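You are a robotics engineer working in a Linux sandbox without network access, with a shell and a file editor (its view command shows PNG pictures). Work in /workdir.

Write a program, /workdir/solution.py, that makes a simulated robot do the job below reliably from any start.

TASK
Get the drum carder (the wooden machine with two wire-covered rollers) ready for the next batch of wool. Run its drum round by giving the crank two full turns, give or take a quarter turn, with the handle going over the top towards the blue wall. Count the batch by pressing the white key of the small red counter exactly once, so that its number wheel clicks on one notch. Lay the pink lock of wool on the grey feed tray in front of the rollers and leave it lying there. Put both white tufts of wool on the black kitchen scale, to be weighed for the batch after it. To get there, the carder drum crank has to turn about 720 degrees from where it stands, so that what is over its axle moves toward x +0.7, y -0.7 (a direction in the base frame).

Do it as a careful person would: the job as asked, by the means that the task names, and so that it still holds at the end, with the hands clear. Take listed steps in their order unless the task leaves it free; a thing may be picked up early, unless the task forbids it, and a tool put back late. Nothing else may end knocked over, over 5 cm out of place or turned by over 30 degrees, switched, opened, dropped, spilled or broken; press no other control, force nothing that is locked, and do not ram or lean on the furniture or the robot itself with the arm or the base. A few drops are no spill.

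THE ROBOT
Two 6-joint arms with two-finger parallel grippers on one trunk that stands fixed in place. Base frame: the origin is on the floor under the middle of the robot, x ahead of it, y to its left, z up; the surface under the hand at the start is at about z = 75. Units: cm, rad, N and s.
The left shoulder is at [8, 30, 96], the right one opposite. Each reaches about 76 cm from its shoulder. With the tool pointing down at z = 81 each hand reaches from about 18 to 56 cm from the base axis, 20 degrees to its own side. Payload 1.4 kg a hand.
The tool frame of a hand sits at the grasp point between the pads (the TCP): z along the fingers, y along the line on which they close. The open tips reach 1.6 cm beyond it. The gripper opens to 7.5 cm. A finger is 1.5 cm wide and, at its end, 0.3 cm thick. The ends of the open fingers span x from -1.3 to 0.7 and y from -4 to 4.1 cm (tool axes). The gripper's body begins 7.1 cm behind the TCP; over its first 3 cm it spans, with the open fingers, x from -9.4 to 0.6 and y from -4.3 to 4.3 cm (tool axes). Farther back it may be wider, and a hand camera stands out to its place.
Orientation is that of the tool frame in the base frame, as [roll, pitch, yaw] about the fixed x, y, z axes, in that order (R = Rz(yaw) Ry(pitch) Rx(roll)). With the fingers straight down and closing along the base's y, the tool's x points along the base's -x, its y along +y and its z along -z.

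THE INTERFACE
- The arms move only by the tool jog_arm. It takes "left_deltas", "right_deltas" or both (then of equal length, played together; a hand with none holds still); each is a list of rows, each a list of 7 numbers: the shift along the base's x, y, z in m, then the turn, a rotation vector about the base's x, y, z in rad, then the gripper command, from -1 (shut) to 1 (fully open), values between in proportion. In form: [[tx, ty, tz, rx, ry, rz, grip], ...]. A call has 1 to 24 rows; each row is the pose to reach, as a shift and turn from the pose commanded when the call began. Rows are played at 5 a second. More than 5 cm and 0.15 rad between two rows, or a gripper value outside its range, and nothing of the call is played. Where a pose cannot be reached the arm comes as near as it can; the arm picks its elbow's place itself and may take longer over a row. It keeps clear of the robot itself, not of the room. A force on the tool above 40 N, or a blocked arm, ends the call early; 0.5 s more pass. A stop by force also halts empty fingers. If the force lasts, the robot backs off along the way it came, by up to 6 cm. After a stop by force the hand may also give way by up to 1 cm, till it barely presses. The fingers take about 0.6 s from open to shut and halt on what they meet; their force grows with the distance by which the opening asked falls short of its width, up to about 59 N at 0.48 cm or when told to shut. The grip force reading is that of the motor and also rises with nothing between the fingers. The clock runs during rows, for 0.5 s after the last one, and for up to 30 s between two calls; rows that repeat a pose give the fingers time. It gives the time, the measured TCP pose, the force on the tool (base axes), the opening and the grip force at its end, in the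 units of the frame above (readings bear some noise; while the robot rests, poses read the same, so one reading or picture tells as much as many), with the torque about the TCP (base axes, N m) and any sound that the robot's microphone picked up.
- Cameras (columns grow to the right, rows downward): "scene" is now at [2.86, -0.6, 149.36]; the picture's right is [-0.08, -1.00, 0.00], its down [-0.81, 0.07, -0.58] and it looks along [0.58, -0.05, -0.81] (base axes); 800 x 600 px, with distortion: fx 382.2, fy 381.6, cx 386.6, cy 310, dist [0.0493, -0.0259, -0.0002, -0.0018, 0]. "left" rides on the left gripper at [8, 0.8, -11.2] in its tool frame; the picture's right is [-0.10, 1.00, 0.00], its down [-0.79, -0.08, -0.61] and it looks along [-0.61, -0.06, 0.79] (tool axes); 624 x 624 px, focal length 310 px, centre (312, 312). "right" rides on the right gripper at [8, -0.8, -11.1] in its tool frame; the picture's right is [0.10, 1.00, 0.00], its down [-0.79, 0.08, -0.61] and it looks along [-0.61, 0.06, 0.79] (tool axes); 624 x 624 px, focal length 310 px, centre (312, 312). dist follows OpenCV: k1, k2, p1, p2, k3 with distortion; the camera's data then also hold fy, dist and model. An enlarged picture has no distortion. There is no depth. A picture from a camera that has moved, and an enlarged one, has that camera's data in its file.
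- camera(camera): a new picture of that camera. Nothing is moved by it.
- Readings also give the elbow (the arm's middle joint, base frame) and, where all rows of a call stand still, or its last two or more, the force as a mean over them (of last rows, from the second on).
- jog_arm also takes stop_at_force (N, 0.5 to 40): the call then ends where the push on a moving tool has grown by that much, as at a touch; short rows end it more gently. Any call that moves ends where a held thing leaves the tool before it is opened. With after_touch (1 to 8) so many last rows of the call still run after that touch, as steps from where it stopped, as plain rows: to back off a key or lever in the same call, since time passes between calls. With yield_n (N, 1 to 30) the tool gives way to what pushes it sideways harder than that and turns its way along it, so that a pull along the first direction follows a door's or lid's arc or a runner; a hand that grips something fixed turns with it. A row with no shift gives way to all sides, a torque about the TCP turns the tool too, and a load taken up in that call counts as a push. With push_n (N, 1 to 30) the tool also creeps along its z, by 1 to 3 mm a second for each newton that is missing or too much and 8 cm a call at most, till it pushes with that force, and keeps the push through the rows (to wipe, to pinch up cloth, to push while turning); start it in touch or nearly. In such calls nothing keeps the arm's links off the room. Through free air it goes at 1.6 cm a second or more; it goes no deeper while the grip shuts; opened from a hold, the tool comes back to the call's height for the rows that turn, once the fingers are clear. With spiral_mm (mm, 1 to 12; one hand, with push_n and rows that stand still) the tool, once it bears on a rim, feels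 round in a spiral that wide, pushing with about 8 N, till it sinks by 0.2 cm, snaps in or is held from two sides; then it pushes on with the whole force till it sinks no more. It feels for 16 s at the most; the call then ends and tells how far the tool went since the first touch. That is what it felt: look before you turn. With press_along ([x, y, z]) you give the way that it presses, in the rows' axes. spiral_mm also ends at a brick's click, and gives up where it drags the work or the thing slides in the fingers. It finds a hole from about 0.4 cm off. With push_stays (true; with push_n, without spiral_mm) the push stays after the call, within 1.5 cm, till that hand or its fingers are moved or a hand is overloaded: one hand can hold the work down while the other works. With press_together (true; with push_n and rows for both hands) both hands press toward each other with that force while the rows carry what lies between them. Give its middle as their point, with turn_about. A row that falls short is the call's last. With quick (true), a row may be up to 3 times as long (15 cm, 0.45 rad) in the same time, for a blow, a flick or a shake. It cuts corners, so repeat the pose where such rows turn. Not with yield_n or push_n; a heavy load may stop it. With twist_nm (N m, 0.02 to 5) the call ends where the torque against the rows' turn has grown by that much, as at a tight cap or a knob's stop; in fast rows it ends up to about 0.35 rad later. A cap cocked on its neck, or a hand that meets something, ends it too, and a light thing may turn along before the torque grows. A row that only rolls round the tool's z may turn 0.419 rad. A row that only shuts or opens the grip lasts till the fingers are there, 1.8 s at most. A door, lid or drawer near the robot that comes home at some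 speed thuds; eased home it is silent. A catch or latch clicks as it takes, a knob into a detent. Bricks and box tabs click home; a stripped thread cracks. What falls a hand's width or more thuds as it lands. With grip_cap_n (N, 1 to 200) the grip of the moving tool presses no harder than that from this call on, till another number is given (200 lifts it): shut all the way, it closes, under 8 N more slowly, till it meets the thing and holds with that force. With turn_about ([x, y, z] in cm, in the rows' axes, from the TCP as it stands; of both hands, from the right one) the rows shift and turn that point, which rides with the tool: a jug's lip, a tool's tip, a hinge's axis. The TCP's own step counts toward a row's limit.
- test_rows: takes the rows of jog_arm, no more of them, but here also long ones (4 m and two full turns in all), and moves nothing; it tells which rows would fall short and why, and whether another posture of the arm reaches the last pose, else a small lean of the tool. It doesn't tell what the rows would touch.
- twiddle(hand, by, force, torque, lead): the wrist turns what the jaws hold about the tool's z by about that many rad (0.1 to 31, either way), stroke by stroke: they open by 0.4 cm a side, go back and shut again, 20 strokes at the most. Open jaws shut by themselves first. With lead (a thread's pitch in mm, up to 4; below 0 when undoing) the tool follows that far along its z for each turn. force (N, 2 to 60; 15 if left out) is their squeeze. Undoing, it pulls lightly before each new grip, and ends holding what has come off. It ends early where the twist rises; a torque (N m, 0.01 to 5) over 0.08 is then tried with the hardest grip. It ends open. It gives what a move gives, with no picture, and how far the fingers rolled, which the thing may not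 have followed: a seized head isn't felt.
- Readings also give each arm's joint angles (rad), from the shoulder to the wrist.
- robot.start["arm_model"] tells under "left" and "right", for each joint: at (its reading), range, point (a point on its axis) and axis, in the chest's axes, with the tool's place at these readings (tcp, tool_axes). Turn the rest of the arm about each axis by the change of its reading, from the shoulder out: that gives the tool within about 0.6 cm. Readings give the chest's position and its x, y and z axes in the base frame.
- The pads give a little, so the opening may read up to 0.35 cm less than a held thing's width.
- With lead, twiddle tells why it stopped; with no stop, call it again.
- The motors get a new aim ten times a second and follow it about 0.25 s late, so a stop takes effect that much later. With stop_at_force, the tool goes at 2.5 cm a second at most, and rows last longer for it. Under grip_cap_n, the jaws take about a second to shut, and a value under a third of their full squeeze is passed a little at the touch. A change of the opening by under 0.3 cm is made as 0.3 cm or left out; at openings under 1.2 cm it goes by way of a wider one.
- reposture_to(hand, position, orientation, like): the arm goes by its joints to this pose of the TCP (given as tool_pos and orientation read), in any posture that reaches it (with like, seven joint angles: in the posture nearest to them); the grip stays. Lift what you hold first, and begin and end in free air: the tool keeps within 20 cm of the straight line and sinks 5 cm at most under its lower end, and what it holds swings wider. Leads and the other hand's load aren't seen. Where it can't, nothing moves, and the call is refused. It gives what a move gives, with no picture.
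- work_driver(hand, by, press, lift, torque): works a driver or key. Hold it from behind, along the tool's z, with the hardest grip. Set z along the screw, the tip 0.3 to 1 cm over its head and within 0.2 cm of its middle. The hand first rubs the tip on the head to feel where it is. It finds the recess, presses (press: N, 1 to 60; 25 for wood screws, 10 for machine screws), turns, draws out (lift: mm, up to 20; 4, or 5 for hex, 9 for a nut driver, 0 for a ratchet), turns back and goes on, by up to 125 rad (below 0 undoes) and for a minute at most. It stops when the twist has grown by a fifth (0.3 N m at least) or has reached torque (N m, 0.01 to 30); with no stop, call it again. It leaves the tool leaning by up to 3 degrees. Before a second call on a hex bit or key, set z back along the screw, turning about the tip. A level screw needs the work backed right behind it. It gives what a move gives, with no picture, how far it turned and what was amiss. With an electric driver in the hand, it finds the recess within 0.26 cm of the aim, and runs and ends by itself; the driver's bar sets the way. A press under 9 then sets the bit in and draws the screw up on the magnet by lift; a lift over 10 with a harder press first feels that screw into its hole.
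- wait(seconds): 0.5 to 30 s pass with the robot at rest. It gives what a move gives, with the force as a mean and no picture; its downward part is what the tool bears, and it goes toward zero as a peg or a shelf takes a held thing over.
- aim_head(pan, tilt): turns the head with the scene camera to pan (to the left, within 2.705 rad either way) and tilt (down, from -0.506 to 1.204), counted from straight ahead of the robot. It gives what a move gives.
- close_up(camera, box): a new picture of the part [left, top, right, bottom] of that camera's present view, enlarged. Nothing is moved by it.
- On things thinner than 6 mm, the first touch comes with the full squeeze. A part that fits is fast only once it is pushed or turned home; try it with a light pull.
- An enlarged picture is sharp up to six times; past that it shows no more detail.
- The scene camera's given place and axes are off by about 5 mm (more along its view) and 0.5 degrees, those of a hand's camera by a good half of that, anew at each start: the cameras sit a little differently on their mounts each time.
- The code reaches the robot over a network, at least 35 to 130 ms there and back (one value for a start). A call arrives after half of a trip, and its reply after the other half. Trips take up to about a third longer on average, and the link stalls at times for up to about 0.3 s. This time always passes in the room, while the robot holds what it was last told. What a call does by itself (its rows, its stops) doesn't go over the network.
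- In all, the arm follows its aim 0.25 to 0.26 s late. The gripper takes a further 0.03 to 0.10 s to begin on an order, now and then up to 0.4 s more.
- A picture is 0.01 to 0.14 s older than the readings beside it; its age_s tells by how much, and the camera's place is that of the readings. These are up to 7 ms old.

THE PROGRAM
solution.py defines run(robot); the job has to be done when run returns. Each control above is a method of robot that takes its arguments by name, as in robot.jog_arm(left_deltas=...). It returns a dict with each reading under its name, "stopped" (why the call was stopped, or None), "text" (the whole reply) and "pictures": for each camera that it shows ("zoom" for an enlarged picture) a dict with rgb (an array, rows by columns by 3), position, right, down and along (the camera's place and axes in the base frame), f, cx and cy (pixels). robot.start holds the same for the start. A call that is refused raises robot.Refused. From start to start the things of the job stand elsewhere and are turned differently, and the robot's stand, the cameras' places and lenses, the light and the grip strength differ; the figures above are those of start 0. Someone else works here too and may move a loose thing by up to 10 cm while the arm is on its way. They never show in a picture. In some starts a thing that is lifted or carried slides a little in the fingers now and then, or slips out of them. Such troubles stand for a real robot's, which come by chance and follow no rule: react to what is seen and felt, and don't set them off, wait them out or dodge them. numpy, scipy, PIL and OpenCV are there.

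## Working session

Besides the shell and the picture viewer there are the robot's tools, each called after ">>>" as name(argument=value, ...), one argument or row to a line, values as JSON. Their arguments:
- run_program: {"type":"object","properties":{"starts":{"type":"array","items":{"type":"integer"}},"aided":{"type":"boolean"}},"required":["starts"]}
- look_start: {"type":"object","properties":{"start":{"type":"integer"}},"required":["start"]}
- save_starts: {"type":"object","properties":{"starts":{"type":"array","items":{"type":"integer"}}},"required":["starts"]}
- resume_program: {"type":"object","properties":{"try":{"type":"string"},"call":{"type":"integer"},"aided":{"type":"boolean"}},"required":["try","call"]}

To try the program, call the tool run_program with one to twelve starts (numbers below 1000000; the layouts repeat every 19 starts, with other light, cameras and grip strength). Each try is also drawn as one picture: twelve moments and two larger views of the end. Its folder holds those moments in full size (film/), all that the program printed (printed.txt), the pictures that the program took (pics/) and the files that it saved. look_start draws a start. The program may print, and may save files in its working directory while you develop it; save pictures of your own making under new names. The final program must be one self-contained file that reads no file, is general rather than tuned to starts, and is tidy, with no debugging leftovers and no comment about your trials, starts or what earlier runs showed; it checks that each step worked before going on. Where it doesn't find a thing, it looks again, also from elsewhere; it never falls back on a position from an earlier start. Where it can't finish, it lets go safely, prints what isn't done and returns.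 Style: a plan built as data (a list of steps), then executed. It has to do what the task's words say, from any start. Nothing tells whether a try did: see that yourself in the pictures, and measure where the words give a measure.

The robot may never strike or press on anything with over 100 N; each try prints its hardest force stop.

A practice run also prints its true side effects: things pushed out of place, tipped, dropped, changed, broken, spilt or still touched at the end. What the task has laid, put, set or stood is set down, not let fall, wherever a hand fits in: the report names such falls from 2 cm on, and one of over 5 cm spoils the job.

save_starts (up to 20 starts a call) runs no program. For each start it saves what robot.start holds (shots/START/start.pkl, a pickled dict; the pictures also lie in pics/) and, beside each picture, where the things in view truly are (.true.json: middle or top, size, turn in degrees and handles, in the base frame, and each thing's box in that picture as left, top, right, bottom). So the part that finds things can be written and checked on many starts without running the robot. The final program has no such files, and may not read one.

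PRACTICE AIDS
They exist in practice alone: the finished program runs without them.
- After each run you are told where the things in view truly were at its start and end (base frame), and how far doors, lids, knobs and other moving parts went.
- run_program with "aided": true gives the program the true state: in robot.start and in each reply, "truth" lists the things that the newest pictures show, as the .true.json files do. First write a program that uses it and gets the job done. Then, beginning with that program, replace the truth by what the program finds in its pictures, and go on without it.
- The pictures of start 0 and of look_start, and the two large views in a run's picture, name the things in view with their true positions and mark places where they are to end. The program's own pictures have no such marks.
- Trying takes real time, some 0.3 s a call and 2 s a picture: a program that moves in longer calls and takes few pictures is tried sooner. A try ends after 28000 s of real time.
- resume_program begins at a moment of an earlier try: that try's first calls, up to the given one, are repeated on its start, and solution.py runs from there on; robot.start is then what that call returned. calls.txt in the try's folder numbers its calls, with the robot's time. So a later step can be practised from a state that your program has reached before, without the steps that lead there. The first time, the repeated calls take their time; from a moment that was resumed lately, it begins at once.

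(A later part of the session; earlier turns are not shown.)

```bash
cd /workdir && ls runs | tail -5 && ls runs/017_start4 && cat runs/017_start4/trace.txt && cat runs/017_start4/printed.txt
```

```text
016_start6
016_start7
016_start8
016_start9
017_start4
calls.txt
film
film.png
pics
printed.txt
solution.py
trace.txt
v01_survey.pkl
v02_hand.pkl
v03_hand.pkl
v04_hand.pkl
v05_survey.pkl
v06_hand.pkl
v07_key.pkl
v08_hand.pkl
v09_key.pkl
v10_survey.pkl
v11_hand.pkl
v12_survey.pkl
v13_hand.pkl
v14_hand.pkl
calib [ 0.3  0.5 -2.8] [ 1.  4. -3.  6.  2. -5.]
handle 1.0 [-0.   0.  -0.1] 0.33
calib [-0.   0.3  0.3] [ 2.  3. -3.  7.  2. -5.]
handle 1.0 [-0.   0.  -0.1] 0.39
creep 0 [ 0.1 -0.1  0.1]
creep 2 [ 0.1 -0.  -0.1]
18>18 [18] H d0.4 n-0.1 w0.0 f2.2 g2.00
36>37 [37] H d0.7 n-0.1 w0.0 f2.2 g2.00
55>57 [57] H d0.9 n-0.3 w0.1 f2.0 g2.00
75>69 [62] C d0.5 n-0.3 w-0.1 f3.2 g2.62
87>78 [70] C d0.6 n-0.3 w-0.3 f3.7 g2.62
96>91 [84] C d0.5 n-0.3 w-0.1 f4.1 g2.62
109>119 [114] C d0.8 n-0.3 w0.3 f3.4 g2.60
creep 2 [-0.3  0.  -0.5]
137>144 [136] C d1.0 n-0.3 w0.0 f3.0 g2.81
162>157 [151] H d0.8 n-0.2 w-0.0 f3.3 g1.98
175>171 [167] H d0.7 n-0.4 w-0.1 f3.5 g1.98
189>185 [182] H d0.5 n-0.5 w-0.1 f3.8 g1.98
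203>200 [198] H d0.2 n-0.5 w0.0 f4.0 g2.00
218>214 [212] H d-0.1 n-0.4 w0.0 f4.2 g2.00
232>227 [227] H d-0.4 n-0.3 w0.0 f4.5 g2.00
245>240 [240] H d-0.6 n-0.0 w0.0 f4.8 g2.00
258>247 [245] C d-0.2 n0.3 w0.2 f4.9 g2.65
265>253 [251] C d-0.2 n0.3 w0.0 f5.6 g2.62
271>270 [269] C d0.1 n0.3 w-0.3 f5.6 g2.62
288>306 [305] C d-0.4 n0.3 w-0.5 f4.5 g2.62
324>332 [329] C d-0.9 n0.3 w-0.6 f4.1 g2.62
STOP stopped in row 7 (right hand): the arm was blocked (hand on something outside); the comman [ 64.3 -27.6  91.1] [0.6, 0.5, -0.7]
350>348 [345] H d-0.6 n-0.1 w-0.4 f2.1 g2.00
366>363 [360] H d-0.3 n0.0 w-0.5 f2.3 g2.00
381>380 [377] H d-0.0 n-0.0 w-0.4 f2.4 g2.00
398>396 [394] H d0.3 n-0.0 w-0.5 f2.5 g2.00
414>412 [410] H d0.6 n-0.1 w-0.4 f2.6 g2.00
430>427 [424] H d0.7 n-0.1 w-0.4 f2.8 g2.00
445>432 [426] C d0.6 n-0.3 w-0.6 f3.8 g2.62
450>439 [432] C d0.5 n-0.3 w-0.5 f4.5 g2.62
457>457 [451] C d0.3 n-0.3 w-0.1 f4.5 g2.62
475>494 [487] C d1.1 n-0.3 w0.3 f3.3 g2.60
creep 1 [ 0.   0.1 -0.1]
512>510 [502] C d1.0 n-0.3 w0.1 f3.4 g2.53
528>527 [522] H d0.7 n-0.4 w-0.1 f4.9 g1.98
545>542 [538] H d0.6 n-0.5 w-0.1 f5.1 g1.98
560>557 [555] H d0.3 n-0.5 w-0.1 f5.3 g2.00
575>571 [570] H d-0.0 n-0.4 w-0.1 f5.5 g2.00
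589>585 [584] H d-0.3 n-0.2 w-0.1 f5.7 g2.00
603>598 [598] H d-0.6 n-0.1 w-0.0 f6.1 g2.00
616>605 [604] C d-0.2 n0.3 w0.1 f4.7 g2.65
623>614 [612] C d-0.1 n0.3 w0.0 f5.3 g2.62
632>636 [636] C d0.2 n0.3 w-0.3 f5.1 g2.62
654>668 [667] C d-0.3 n0.3 w-0.4 f4.2 g2.62
686>693 [690] C d-0.8 n0.3 w-0.5 f3.8 g2.62
STOP stopped in row 7 (right hand): the arm was blocked (hand on something outside); the comman [ 64.5 -27.9  91.2] [-0.7, 0.2, 0.3]
711>711 [707] H d-0.4 n-0.1 w-0.4 f2.8 g2.00
720>719 [716] H d-0.3 n0.0 w-0.4 f2.9 g2.00
calib [ 0.  -0.2 -0.3] [ 2.  4. -3.  6.  2. -5.]
handle -3.0 [ 0.  -0.  -0.2] 0.36
calib [ 0.5 -0.2  0.5] [ 0.  4. -4.  7.  1. -5.]
key (array([0. , 0.1, 0. ]), 0.08)
creep 0 [0.  0.  0.2]
calib [ 0.1 -0.2  0. ] [-0.  4. -4.  7.  1. -5.]
key (array([-0.1, -0.1,  0. ]), 0.11)
creep 0 [-0.1  0.  -0. ]
press -0.4 [-0.1 -0.   0.3] 
press -0.1 [-0.   0.   0.1] 
press 0.2 [-0.   0.  -0.1] 
press 0.5 [-0.   0.  -0.4] click
press 0.8 [-0.   0.  -0.5] 
tufts [36.6 -8.2 76. ] 138 p0.02 s0.80 [39.6  5.3 76. ] 54 p0.00 s0.73 [35.8 11.3 76. ] 42 p0.19 s0.68
calib [ 0.4 -0.7  0.1] [-1.  4. -4.  8.  1. -7.]
near [-0.2 -0.2  0. ] 0 s0.46
grasp [35.4 10.9 77.1] [ 0.4  0.3 -0.9]
creep 1 [-0.   0.1  0. ]
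creep 0 [-0.1  0.   0.1]
shut 0.0 [-0.2 -0.1 -0.3]
tufts [36.6 -8.2 76. ] 138 p0.02 s0.80 [39.3  5.1 76. ] 54 p0.00 s0.69 [31.6  8.6 76. ] 42 p0.16 s0.53
calib [ 0.  -0.2 -0.3] [-1.  4. -3.  7.  1. -7.]
near [-0.2  0.3  0. ] -6 s0.26
grasp [31.1  8.7 77.1] [ 0.4  0.3 -0.9]
creep 1 [ 0.  -0.  -0.2]
creep 0 [-0.1  0.1  0.2]
shut 1.91 [-0.1 -0.   0.1]
calib [-2.4  0.8 -2.3] [ 0.  4.  1.  8.  1. -5.]
release [61.4 -5.1 80.1] [ 0.4  0.4 -0.8]
creep 3 [-0.   0.   0.4]
creep 0 [ 0.1 -0.1  0.2]
down [-12.7, -4.7, -1.9] [([64.6, -4.9, 82.4], 13), ([40.5, 4.3, 76.0], 0), ([38.0, -9.1, 76.1], 0)]
STOP stopped in row 4 (right hand): the force on the tool passed its limit at 40 N (the reading [59.1 -6.2 82.6] [-12.5, -6.2, -9.6]
STOP stopped in row 3 (right hand): the force on the tool passed its limit at 40 N (the reading [58.9 -6.1 86.8] [7.2, 2.7, 0.0]
STOP stopped in row 3 (right hand): the force on the tool passed its limit at 40 N (the reading [57.1 -7.  85.8] [2.3, 1.2, -1.9]
STOP stopped in row 3 (right hand): the force on the tool passed its limit at 40 N (the reading [55.5 -7.7 85.1] [-8.8, -3.3, -2.8]
lay the pink lock on the feed tray: there is no wool in the fingers
lay the pink lock on the feed tray: stopped in row 4 (right hand): the force on the tool passed its limit at 40 N (the readings are from after the stop); the commanded pose is now the measured one
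lay the pink lock on the feed tray: stopped in row 3 (right hand): the force on the tool passed its limit at 40 N (the readings are from after the stop); the commanded pose is now the measured one
lay the pink lock on the feed tray: stopped in row 3 (right hand): the force on the tool passed its limit at 40 N (the readings are from after the stop); the commanded pose is now the measured one
lay the pink lock on the feed tray: stopped in row 3 (right hand): the force on the tool passed its limit at 40 N (the readings are from after the stop); the commanded pose is now the measured one
Not done: lay the pink lock on the feed tray; put the first white tuft on the scale; put the second white tuft on the scale
```

```bash
cd /workdir && cat act.py
```

```text
from see import *
#BEGIN
# ---------------------------------------------------------------- the arm

class Trouble(Exception):
    """An attempt went wrong; its step may be tried again."""


class Arm:
    """The right arm. Poses are true ones: the joint readings plus the offsets that its camera has shown."""
    JOINTS = [0, 1, 3, 4, 5, 6]
    STIFFNESS = np.array([80.0, 80.0, 80.0, 10.0, 10.0, 10.0])

    def __init__(self, robot):
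        model, chest = robot.start["arm_model"]["right"], np.array(robot.start["chest position"])
        self.rest, self.limits, self.pivots, self.hinges = (
            np.array(model[key], float)[self.JOINTS] for key in ("at", "range", "point", "axis"))
        self.pivots += chest
        self.hinges /= np.linalg.norm(self.hinges, axis=1, keepdims=True)
        self.tcp = np.array(model["tcp"]) + chest
        self.tool = Rotation.from_matrix(np.array(model["tool_axes"]).T).as_matrix()
        self.robot, self.reply = robot, robot.start
        self.aim, self.offsets, self.opening = self.readings(), np.zeros(6), 7.5
        self.sounds = []

    def readings(self):
        return np.array(self.reply["right_joint angles"])[self.JOINTS]

    def angles(self):
        return self.readings() + self.offsets

    def pose(self):
        return self.forward(self.angles())[:2]

    def width(self):
        return self.reply["right_gripper_width"]

    def forward(self, angles):
        """The TCP, the tool's axes and the Jacobian."""
        rotation, shift, pivots, hinges = np.eye(3), np.zeros(3), [], []
        for pivot, hinge, change in zip(self.pivots, self.hinges, angles - self.rest):
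            pivots.append(rotation @ pivot + shift)
            hinges.append(rotation @ hinge)
            step = turn(hinges[-1] * change)
            rotation, shift = step @ rotation, step @ (shift - pivots[-1]) + pivots[-1]
        position, hinges = rotation @ self.tcp + shift, np.array(hinges)
        return position, rotation @ self.tool, np.vstack([np.cross(hinges, position - pivots).T, hinges.T])

    def solve(self, position, axes, seed=None, margin=0.03):
        """The angles that come nearest to a pose, and how far they fall short."""
        weights = np.array([1, 1, 1, 20, 20, 20.0])
        angles = np.array([self.bearing(position), 1.0, 1.5, 0.5, 1.57, 0.0]) if seed is None else seed
        for _ in range(60):
            at, facing, jacobian = self.forward(angles)
            error = weights * np.r_[position - at, turn_between(facing, axes)]
            if np.linalg.norm(error) < 0.01:
                break
            jacobian = weights[:, None] * jacobian
            step = np.linalg.solve(jacobian.T @ jacobian + 2 * np.eye(6), jacobian.T @ error)
            angles = np.clip(angles + step * min(1, 0.3 / abs(step).max()),
                             *(self.limits + self.offsets[:, None] + (margin, -margin)).T)
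        return angles, np.linalg.norm(error)

    def bearing(self, position):
        return np.arctan2(*(position - self.pivots[0])[1::-1])

    def reaches(self, position, axes):
        angles, shortfall = self.solve(position, axes, margin=0.1)
        return shortfall < 0.1 and angles[2] - self.offsets[2] > 0.45

    def play(self, aims, opening=None, **options):
        """Command these joint readings in turn; return why the arm stopped early, if it did."""
        self.opening = self.opening if opening is None else opening
        path = [self.aim]
        for aim in aims:
            aim = np.clip(aim, *self.limits.T)
            before, after = self.forward(path[-1]), self.forward(aim)
            parts = max(np.linalg.norm(after[0] - before[0]) / 4.5,
                        np.linalg.norm(turn_between(before[1], after[1])) / 0.13)
            path += list(np.linspace(path[-1], aim, int(parts) + 2)[1:])
        for first in range(1, len(path), 24):
            part, (origin, facing, _) = path[first:first + 24], self.forward(self.aim)
            rows = [[*(at - origin) / 100, *turn_between(facing, axes), self.opening / 3.75 - 1]
                    for at, axes, _ in map(self.forward, part)]
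            self.reply = self.robot.jog_arm(right_deltas=np.array(rows).tolist(), **options)
            self.aim = part[-1]
            self.sounds.append(self.reply.get("heard") or "")
            stop = self.reply["stopped"] or ("out of reach" if "out of reach" in self.reply["text"] else None)
            if stop:
                say("STOP", stop[:90], self.pose()[0], self.reply["right_contact_force"])  #DBG
                self.aim = self.readings()
                return stop
        return None

    def move(self, position, axes=None, opening=None, step=4.0, lag=0.0):
        """Go in a straight line; `lag` is added to every joint's command."""
        angles, (start, facing) = self.angles(), self.pose()
        first, last = angles, self.solve(position, facing if axes is None else axes)[0]
        count = int(max(np.linalg.norm(position - start) / step, abs(last - first).max() / 0.12)) + 1
        aims = []
        for share in np.arange(1, count + 1) / count:
            between = first + share * (last - first)
            angles = self.solve(start + share * (self.forward(last)[0] - start), self.forward(between)[1], between)[0]
            aims.append(angles - self.offsets + lag)
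        stop = self.play(aims, opening)
        if stop:
            raise Trouble(stop)

    def creep(self, position, axes, tolerance=0.25, step=1.0, tries=5):
        """Go slowly to a pose nearby, and make up for the sag and the friction of the joints."""
        self.move(position, axes, step=step, lag=self.aim - self.readings())
        target = self.solve(position, axes, self.angles())[0]
        for n in range(tries):
            if np.linalg.norm(self.pose()[0] - position) < tolerance:
                break
            stop = self.play([self.aim + target - self.angles()])
            if stop:
                raise Trouble(stop)
        say("creep", n if tries else 0, self.pose()[0] - position)  #DBG

    def grip(self, opening, force=None):
        options = {} if force is None else {"grip_cap_n": force}
        self.play([self.aim] * (7 if opening == 0 else 3), opening, **options)

    def corrected(self, view):
        """A view of the hand's camera, moved from where the readings put it to where it truly is."""
        (read, read_axes, _), (true, true_axes) = self.forward(self.readings()), self.pose()
        rotation = true_axes @ read_axes.T
        return view.moved(rotation, true + rotation @ (view.position - read) - view.position)

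    def calibrate(self, believed, located):
        position, axes = self.pose()
        rotation = located.axes @ believed.axes.T
        angles = self.solve(located.position + rotation @ (position - believed.position), rotation @ axes,
                            self.angles(), margin=-0.3)[0]
        self.offsets = angles - self.readings()
        say("calib", self.pose()[0] - position, np.degrees(self.offsets).round())  #DBG


# ---------------------------------------------------------------- the crank

class CrankGrip:
    """Carries the crank's handle round its circle with the hand's orientation fixed.

    The fingers lie above and below the handle and form a slot. Where the circle runs across the
    slot they push the handle as a loose cage; where it runs along the slot they hold it lightly.
    The handle turns in the fingers and rolls along them, so its depth in the slot is tracked too.
    """
    DIP, SLANT, OUT = np.radians(17), np.radians(39), 15.2
    STEP, PLAY, SQUEEZE, HANDLE_RADIUS = np.radians(18), 0.6, 8, 1.0

    def __init__(self, arm, carder):
        self.arm, self.carder = arm, carder
        self.slot = np.cos(self.DIP) * carder.feed - np.sin(self.DIP) * UP
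        self.normal = np.sin(self.DIP) * carder.feed + np.cos(self.DIP) * UP
        along = np.cos(self.SLANT) * self.slot - np.sin(self.SLANT) * carder.side
        self.axes = np.column_stack([np.cross(-self.normal, along), -self.normal, along])
        self.centre = carder.place([0, self.OUT, AXLE_HEIGHT]) + 0.5 * self.axes[:, 0]
        self.angle, self.depth, self.lag, self.holding = 0.0, 0.0, np.zeros(6), False
        self.pushes = [2.2, 2.8, 3.0, 4.2]

    def point(self, angle, depth=0.0, across=0.0):
        phase = angle - self.DIP
        return (self.centre + (CRANK_RADIUS * np.sin(phase) + depth) * self.slot
                + (CRANK_RADIUS * np.cos(phase) + across) * self.normal)

    def sight(self, pin, angle):
        """Take the handle's place and angle from a picture."""
        self.angle += wrap(angle - self.angle)
        self.centre += pin - self.carder.handle(self.angle, HANDLE_END) - self.shift()

    def shift(self):
        return self.centre - self.carder.place([0, self.OUT, AXLE_HEIGHT]) - 0.5 * self.axes[:, 0]

    def best_depth(self, angle):
        """Shallow where the handle is about to roll inward, deep where it is about to roll out."""
        return np.interp(np.degrees(angle - self.DIP) % 360,
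                         [0, 45, 75, 105, 135, 180, 225, 315, 360], [0, 0.3, 0, 0, 0.5, 0.1, -0.1, -0.3, 0])

    def hold(self):
        self.arm.grip(0, self.SQUEEZE)
        self.holding = True
        if not 1.6 < self.arm.width() < 2.5:
            raise Trouble("the crank's handle is not between the fingers")

    def recentre(self):
        self.arm.play([self.arm.readings() + self.lag] * 2, 4.0)
        self.holding = False
        self.arm.creep(self.point(self.angle, self.best_depth(self.angle)), self.axes, 0.35, tries=3)
        self.depth = (self.arm.pose()[0] - self.point(self.angle)) @ self.slot

    def advance(self, limit):
        """One short stroke, with the soft joints wound up by the push that the crank needs."""
        arm, goal = self.arm, min(self.angle + self.STEP, limit)
        phase = (self.angle + goal) / 2 - self.DIP
        quarter = int(round(phase / (np.pi / 2))) % 4
        roll, cage = [(self.HANDLE_RADIUS, 0), (0, -1), (-self.HANDLE_RADIUS, 0), (0, 1)][quarter]
        if not cage and not self.holding:
            self.hold()
        self.holding = not cage
        across = cage * self.PLAY / 2
        depth = self.best_depth(goal) if cage else self.depth + roll * (goal - self.angle)
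        aims, angles = [], arm.angles()
        for share in (1 / 3, 2 / 3, 1):
            angle = self.angle + share * (goal - self.angle)
            point = self.point(angle, self.depth + share * (depth - self.depth), across)
            angles = arm.solve(point, self.axes, angles)[0]
            way = cage * self.normal if cage else np.cos(angle) * self.carder.feed - np.sin(angle) * UP
            torques = arm.forward(angles)[2][:3].T @ (self.pushes[quarter] * way) / 100
            aims.append(angles - arm.offsets + self.lag + torques / arm.STIFFNESS)
        stop = arm.play(aims, 2 * self.HANDLE_RADIUS + self.PLAY if cage else 0)
        position = arm.pose()[0]

        def misfit(angle):
            miss = position - self.point(angle, depth if cage else self.depth + roll * (angle - self.angle), across)
            return np.hypot(miss @ self.slot / (1.0 if cage else 0.3), miss @ self.normal / (0.2 if cage else 0.4))

        self.angle = min(self.angle + np.radians(np.arange(-10, 50, 0.5)), key=misfit)
        miss = position - self.point(self.angle)
        self.depth = miss @ self.slot
        self.pushes[quarter] = np.clip(self.pushes[quarter] + 3.5 * (goal - self.angle), 0.5, 9)
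        say("%d>%d" % (np.degrees(goal), np.degrees(self.angle)), truth_crank(arm.robot), "HC"[abs(cage)], "d%.1f n%.1f w%.1f f%.1f g%.2f" % (self.depth, miss @ self.normal, miss @ self.carder.side, self.pushes[quarter], arm.width()))  #DBG
        if (stop and "left the tool" not in stop) or arm.width() < 1.4:
            raise Trouble(stop or "the crank's handle slipped out")
        if self.angle < limit - 0.1 and max(abs(self.depth - self.best_depth(self.angle)),
                                            abs(miss @ self.carder.side)) > 0.7:
            self.recentre()

    def turn_to(self, limit):
        self.hold()
        self.centre += ((self.arm.pose()[0] - self.point(self.angle)) @ self.normal) * self.normal
        self.depth = (self.arm.pose()[0] - self.point(self.angle)) @ self.slot
        progress = [self.angle]
        while self.angle < limit - 0.1:
            self.advance(limit)
            progress.append(self.angle)
            if len(progress) > 8 and progress[-1] - progress[-8] < 0.1:
                raise Trouble("the crank does not turn")


# ---------------------------------------------------------------- the job

PARK = np.array([24.0, -48.0, 100.0]), pointing_down(np.radians(-45), np.radians(15))
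HEAD_POSES = [(-0.25, 0.9), (-0.1, 1.0), (-0.4, 0.8)]
CLEAR_HEIGHT, CARRY_HEIGHT, FINGER_TIP, PINK = TABLE + 16, TABLE + 10, 1.6, 0.085
HAND_OUTLINE = np.array([(x, side * y, z) for side in (-1, 0, 1) for x, y, z in (
    (0.6, 3.0, 1.0), (0.6, 4.0, -2.0), (0.6, 5.0, -5.5), (-2.0, 3.5, 0.0), (-4.0, 4.0, -2.0),
    (-6.0, 4.5, -3.8), (-9.4, 4.3, -5.5), (9.3, 2.0, -11.0))])


def lowest_tip(axes, opening):
    """How far the lowest corner of the fingertips lies under the TCP."""
    return max(-axes[2] @ (x, y, FINGER_TIP) for x in (-1.0, 0.65) for y in (-opening / 2, opening / 2))


class Job:
    def __init__(self, robot):
        self.robot, self.arm = robot, Arm(robot)
        self.view = self.map = self.carder = self.crank = self.put_back = None
        self.fresh, self.laid = False, []

    # -- looking

    def survey(self, head=HEAD_POSES[0]):
        """Move the arm out of sight and take a sharp picture of the whole bench with the head."""
        self.travel(*PARK)
        self.robot.aim_head(pan=head[0], tilt=head[1])
        wide = View.of(self.robot.camera(camera="scene")["pictures"]["scene"])
        size = np.array(wide.rgb.shape[1::-1])
        corners = wide.project([[20, 25, TABLE], [20, -55, TABLE], [85, -52, TABLE], [70, 28, TABLE], [90, -20, 97]])
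        low, high = np.maximum(corners.min(0), 0), np.minimum(corners.max(0), size)
        half = (high - low) / 2
        self.view = stitch([self.close_up("scene", np.clip([start - 4, start + half + 4], 0, size))
                            for start in low + half * [[0, 0], [0, 1], [1, 0], [1, 1]]])
        self.map, self.fresh = TableMap(self.view), True
        keep("survey", self.view)  #DBG

    def close_up(self, camera, box):
        return View.of(self.robot.close_up(camera=camera, box=[int(v) for v in np.ravel(box)])["pictures"]["zoom"])

    def hand_view(self):
        """A picture from the hand; the table's pattern in it corrects the arm's readings."""
        view = self.arm.corrected(View.of(self.robot.camera(camera="right")["pictures"]["right"]))
        located = self.map.locate(view)
        keep("hand", located or view)  #DBG
        if located is None:
            say("NOREG")  #DBG
            return view, False
        self.arm.calibrate(view, located)
        return located, True

    def views(self):
        """The bench from the head, then from the hand high above it, then from the head turned."""
        if not self.fresh:
            self.survey()
        yield self.view
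        for y in (5.0, -15.0, -35.0):
            position = np.array([38.0, y, TABLE + 20])
            self.travel(position, pointing_down(self.arm.bearing(position), np.radians(15)), 7.5)
            yield self.hand_view()[0]
        for head in HEAD_POSES[1:]:
            self.survey(head)
            yield self.view

    def find(self, name, finder):
        for view in self.views():
            found = finder(view)
            if found is not None:
                return found
            say("not seen", name)  #DBG
        raise Trouble(f"{name} is not to be seen")

    def travel(self, position, axes, opening=None, height=CLEAR_HEIGHT):
        """Rise clear of the things on the bench, cross over and come down."""
        here = self.arm.pose()[0]
        if np.linalg.norm(position - here) > 3:
            self.fresh = False
        if here[2] < height - 2:
            self.arm.move(at_height(here, height))
        if position[2] < height - 2:
            self.arm.move(at_height(position, height), axes, opening)
        self.arm.move(position, axes, opening)

    # -- the crank

    def sight_handle(self, distance):
        crank = self.crank
        self.travel(crank.point(crank.angle) - distance * crank.axes[:, 2], crank.axes, 5.5, height=0)
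        view, located = self.hand_view()
        found = find_handle(view, self.carder)
        if found is None or not (located or distance < 10):
            raise Trouble("the crank's handle is not to be seen")
        crank.sight(*found[:2])
        say("handle", np.degrees(found[1]).round(), crank.shift(), round(found[2], 2))  #DBG

    def turn_crank(self, turns):
        arm = self.arm
        if self.crank is None:
            self.carder = self.find("the carder", find_carder)[0]
            self.crank, self.crank_goal = CrankGrip(arm, self.carder), None
        crank = self.crank
        self.sight_handle(14)
        if self.crank_goal is None:
            self.crank_goal = crank.angle + turns * 2 * np.pi
        if self.crank_goal - crank.angle > np.radians(30):
            try:
                self.sight_handle(8)
                arm.creep(crank.point(crank.angle) - 4 * crank.axes[:, 2], crank.axes, 0.4)
                arm.creep(crank.point(crank.angle, crank.best_depth(crank.angle)), crank.axes)
                crank.lag = arm.aim - arm.readings()
                crank.turn_to(self.crank_goal)
            finally:
                arm.play([arm.readings() + crank.lag] * 3, 5.5)
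                arm.move(arm.pose()[0] - 8 * crank.axes[:, 2], step=2, lag=crank.lag)
            self.sight_handle(14)
        if abs(self.crank_goal - crank.angle) > np.radians(45):
            raise Trouble("the crank has not ended where it should")

    # -- the counter

    def press_key(self):
        arm = self.arm
        key = self.find("the counter's key", find_key)[0]
        yaw = arm.bearing(key)
        axes = next((axes for axes in (pointing_down(yaw, lean) for lean in np.radians([0, 10, 20, 30]))
                     if arm.reaches(key + 6 * UP, axes)), None)
        if axes is None:
            raise Trouble("the counter's key is out of reach")
        self.travel(key - axes @ (2.0, 0, 9.0), axes, 0)
        for distance in (None, 4.5):
            if distance:
                arm.creep(key - axes @ (0, 0, distance), axes, 0.2)
            view, located = self.hand_view()
            middle = np.clip(view.project(key), 70, np.array(view.rgb.shape[1::-1]) - 70)
            near = arm.corrected(self.close_up("right", [middle - 70, middle + 70]))
            keep("key", near)  #DBG
            found = find_key(near, key, 3.0)
            say("key", None if found is None else (found[0] - key, round(found[1], 2)))  #DBG
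            if found is None or not (located or distance):
                raise Trouble("the counter's key is not where it was")
            key = found[0]
        touch = key + lowest_tip(axes, 0) * UP
        arm.creep(touch + 0.8 * UP, axes, 0.2)
        arm.sounds.clear()
        lag = arm.aim - arm.readings()
        try:
            for depth in np.arange(-0.4, 3.0, 0.3):
                clicked = any("click" in sound for sound in arm.sounds)
                arm.move(touch - depth * UP, axes, lag=lag)
                say("press %.1f" % depth, arm.pose()[0] - touch, arm.sounds[-1])  #DBG
                if clicked or touch[2] - arm.pose()[0][2] > 1.3:
                    break
        finally:
            self.counted = any("click" in sound for sound in arm.sounds)
            arm.move(touch + 6 * UP, axes, step=1.5)
        if not self.counted:
            raise Trouble("the counter did not click")

    # -- the wool

    def tufts(self, view, scale):
        """The tufts in a view, each at the height of what it lies on."""
        found = []
        for floor, lies_there, middle, half in (
                (TRAY_TOP, self.on_tray, self.carder.place([-20, 0, 0]), 14),
                (SCALE_TOP, lambda point: on_scale(point, scale), scale[0], 18),
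                (TABLE, lambda point: not self.on_tray(point) and not on_scale(point, scale), BENCH_MIDDLE, BENCH_HALF)):
            found += [tuft for tuft in find_tufts(view, middle, half, floor) if lies_there(tuft.middle)
                      and all(np.linalg.norm((tuft.middle - other.middle)[:2]) > 2.8 for other in found)]
        say("tufts", *["%s %d p%.2f s%.2f" % (t.middle.round(1), np.degrees(t.yaw), t.pinkness, t.score) for t in found])  #DBG
        return found

    def on_tray(self, point):
        offset = point - self.carder.origin
        return -25.4 < offset @ self.carder.feed < -13 and abs(offset @ self.carder.side) < 7.6

    def is_laid(self, tuft):
        return any(np.linalg.norm(tuft.middle - spot) < 2.5 for spot in self.laid)

    def choose_grasp(self, tuft, wanted_lean, obstacle):
        """The reachable hand pose across a tuft that leans most nearly as wanted and clears the counter."""
        options, bearing = [], self.arm.bearing(tuft.middle)
        for yaw, lean, aside in product((tuft.yaw, tuft.yaw + np.pi), np.radians(np.arange(-10, 36, 5)),
                                        np.radians([0, -8, 8, -16, 16])):
            axes = turn(aside * heading(yaw)) @ pointing_down(yaw, lean)
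            position = tuft.middle - 0.8 * axes[:, 2]
            position[2] = tuft.middle[2] - TUFT_HEIGHT / 2 + 0.35 + lowest_tip(axes, 5)
            outline = position + HAND_OUTLINE @ axes.T
            gap = np.maximum(np.linalg.norm((outline - obstacle)[:, :2], axis=1) - 5.0, outline[:, 2] - KEY_TOP).min()
            cost = abs(lean - wanted_lean) + 2 * abs(aside) + 0.2 * abs(wrap(yaw - bearing)) + 0.3 * max(1.5 - gap, 0)
            options.append((cost, position, axes))
        return self.first_reachable(options, "the wool")

    def choose_release(self, tuft, grasp, spot, yaw):
        """The reachable hand pose that lays a tuft on a spot, as level and as nearly along `yaw` as can be."""
        options, (position, axes) = [], grasp
        outward = np.cross(heading(self.arm.bearing(spot)), UP)
        for flip, skew, tilt in product((0, np.pi), np.radians([0, -15, 15, -30, 30]), np.radians(np.arange(0, 41, 4))):
            change = turn(tilt * outward) @ turn((yaw + flip + skew - tuft.yaw) * UP)
            at = spot + change @ (position - tuft.middle) + (2.5 * abs(change @ heading(tuft.yaw))[2] - 0.2) * UP
            options.append((tilt + 0.5 * abs(skew), at, change @ axes))
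        return self.first_reachable(options, "the place for the wool")

    def first_reachable(self, options, name):
        for _, position, axes in sorted(options, key=lambda option: option[0]):
            if self.arm.reaches(position, axes) and self.arm.reaches(position + 3 * UP, axes):
                return position, axes
        raise Trouble(f"{name} is out of reach")

    def pick(self, tuft, lean, obstacle):
        arm = self.arm
        position, axes = self.choose_grasp(tuft, lean, obstacle)
        self.travel(position - axes @ (2.5, 0, 10.0), axes, 5.0)
        view, located = self.hand_view()
        near = [other for other in find_tufts(view, tuft.middle, 13, tuft.middle[2] - TUFT_HEIGHT / 2, 0.08)
                if np.linalg.norm(other.middle - tuft.middle) < 2.0]
        say("near", *["%s %d s%.2f" % ((t.middle - tuft.middle).round(1), np.degrees(wrap(t.yaw - tuft.yaw, np.pi)), t.score) for t in near])  #DBG
        if not near or not located:
            raise Trouble("the wool is not where it was")
        tuft = near[0]
        position, axes = self.choose_grasp(tuft, lean, obstacle)
        say("grasp", position, axes[:, 2])  #DBG
        return tuft, (position, axes)

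    def carry(self, tuft, lean, spot, yaw):
        """Pick a tuft up and set it down on a spot."""
        arm = self.arm
        obstacle = self.find("the counter's key", find_key)[0]
        tuft, (position, axes) = self.pick(tuft, lean, obstacle)
        self.choose_release(tuft, (position, axes), spot, yaw)
        arm.move(position + 4.5 * UP, axes)
        arm.creep(position + 3 * UP, axes, 0.3)
        arm.creep(position, axes, 0.3, tries=2)
        arm.grip(0, 12)
        grasp = self.put_back = arm.pose()
        say("shut", arm.width(), grasp[0] - position)  #DBG
        self.check_held()
        arm.move(at_height(position, CARRY_HEIGHT), axes, step=2)
        self.check_held()
        position, axes = self.choose_release(tuft, grasp, spot, yaw)
        self.travel(at_height(position, max(CARRY_HEIGHT, position[2] + 4)), axes, height=CARRY_HEIGHT)
        self.hand_view()
        position, axes = self.choose_release(tuft, grasp, spot, yaw)
        say("release", position, axes[:, 2])  #DBG
        arm.creep(position + 2.5 * UP, axes, 0.4)
        arm.creep(position, axes, 0.4, tries=2)
        self.check_held()
        say("down", arm.reply["right_contact_force"], truth_wool(self.robot))  #DBG
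        arm.grip(4.6)
        self.put_back = None
        self.laid.append(spot)
        arm.move(arm.pose()[0] + 4 * UP, step=1.5, lag=arm.aim - arm.readings())

    def check_held(self):
        if self.arm.width() < 0.8:
            raise Trouble("there is no wool in the fingers")

    def lay_pink_lock(self):
        spot = self.carder.place([-21.8, 0.7, TRAY_TOP + TUFT_HEIGHT / 2])
        scale = self.find("the scale", find_scale)
        pink = lambda view: max((tuft for tuft in self.tufts(view, scale) if tuft.pinkness > PINK),
                                key=lambda tuft: tuft.score, default=None)
        lock = self.find("the pink lock", pink)
        if not self.is_laid(lock):
            self.carry(lock, np.radians(30), spot, self.carder.yaw + np.pi / 2)
            if not self.is_laid(self.find("the pink lock", pink)):
                raise Trouble("the pink lock does not lie on the tray")

    def white_tufts(self):
        scale = self.find("the scale", find_scale)

        def both(view):
            white = sorted((tuft for tuft in self.tufts(view, scale) if tuft.pinkness <= PINK), key=lambda t: -t.score)
            return white[:2] if len(white) >= 2 else None

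        white = self.find("one of the white tufts", both)
        done = [tuft for tuft in white if self.is_laid(tuft) and on_scale(tuft.middle, scale)]
        return scale, done, [tuft for tuft in white if tuft not in done]

    def weigh_white_tufts(self, count):
        (pan, yaw, _), done, waiting = self.white_tufts()
        if len(done) < count:
            tuft = min(waiting, key=lambda tuft: np.linalg.norm(tuft.middle - pan))
            other = next(other for other in done + waiting if other is not tuft)
            spot = max((pan + along * heading(yaw) + TUFT_HEIGHT / 2 * UP for along in (-2.9, 2.9)),
                       key=lambda spot: np.linalg.norm(spot - other.middle))
            self.carry(tuft, np.radians(5), spot, yaw + np.pi / 2)
            if len(self.white_tufts()[1]) < count:
                raise Trouble("the white tuft does not lie on the scale")

    def let_go(self):
        """After a mishap: set down whatever is still held, and open the hand."""
        arm, place, self.put_back = self.arm, self.put_back, None
        if place is not None:
            if arm.width() > 0.8:
                self.travel(*place, height=CARRY_HEIGHT)
            arm.grip(5.0)


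def on_scale(point, scale):
    pan, yaw = scale[:2]
    return abs((point - pan) @ heading(yaw) + 1.9) < 11 and abs((point - pan) @ heading(yaw + np.pi / 2)) < 8.5


PLAN = [
    ("turn the crank two full turns", Job.turn_crank, {"turns": 2}),
    ("press the counter's key once", Job.press_key, {}),
    ("lay the pink lock on the feed tray", Job.lay_pink_lock, {}),
    ("put the first white tuft on the scale", Job.weigh_white_tufts, {"count": 1}),
    ("put the second white tuft on the scale", Job.weigh_white_tufts, {"count": 2}),
]
ATTEMPTS = 5


def run(robot):
    job = Job(robot)
    for index, (name, action, arguments) in enumerate(PLAN):
        for _ in range(ATTEMPTS):
            try:
                action(job, **arguments)
                break
            except (Trouble, robot.Refused) as trouble:
                print(f"{name}: {trouble}")
                job.let_go()
        else:
            print("Not done: " + "; ".join(step[0] for step in PLAN[index:]))
            return
    print("All steps are done.")
```

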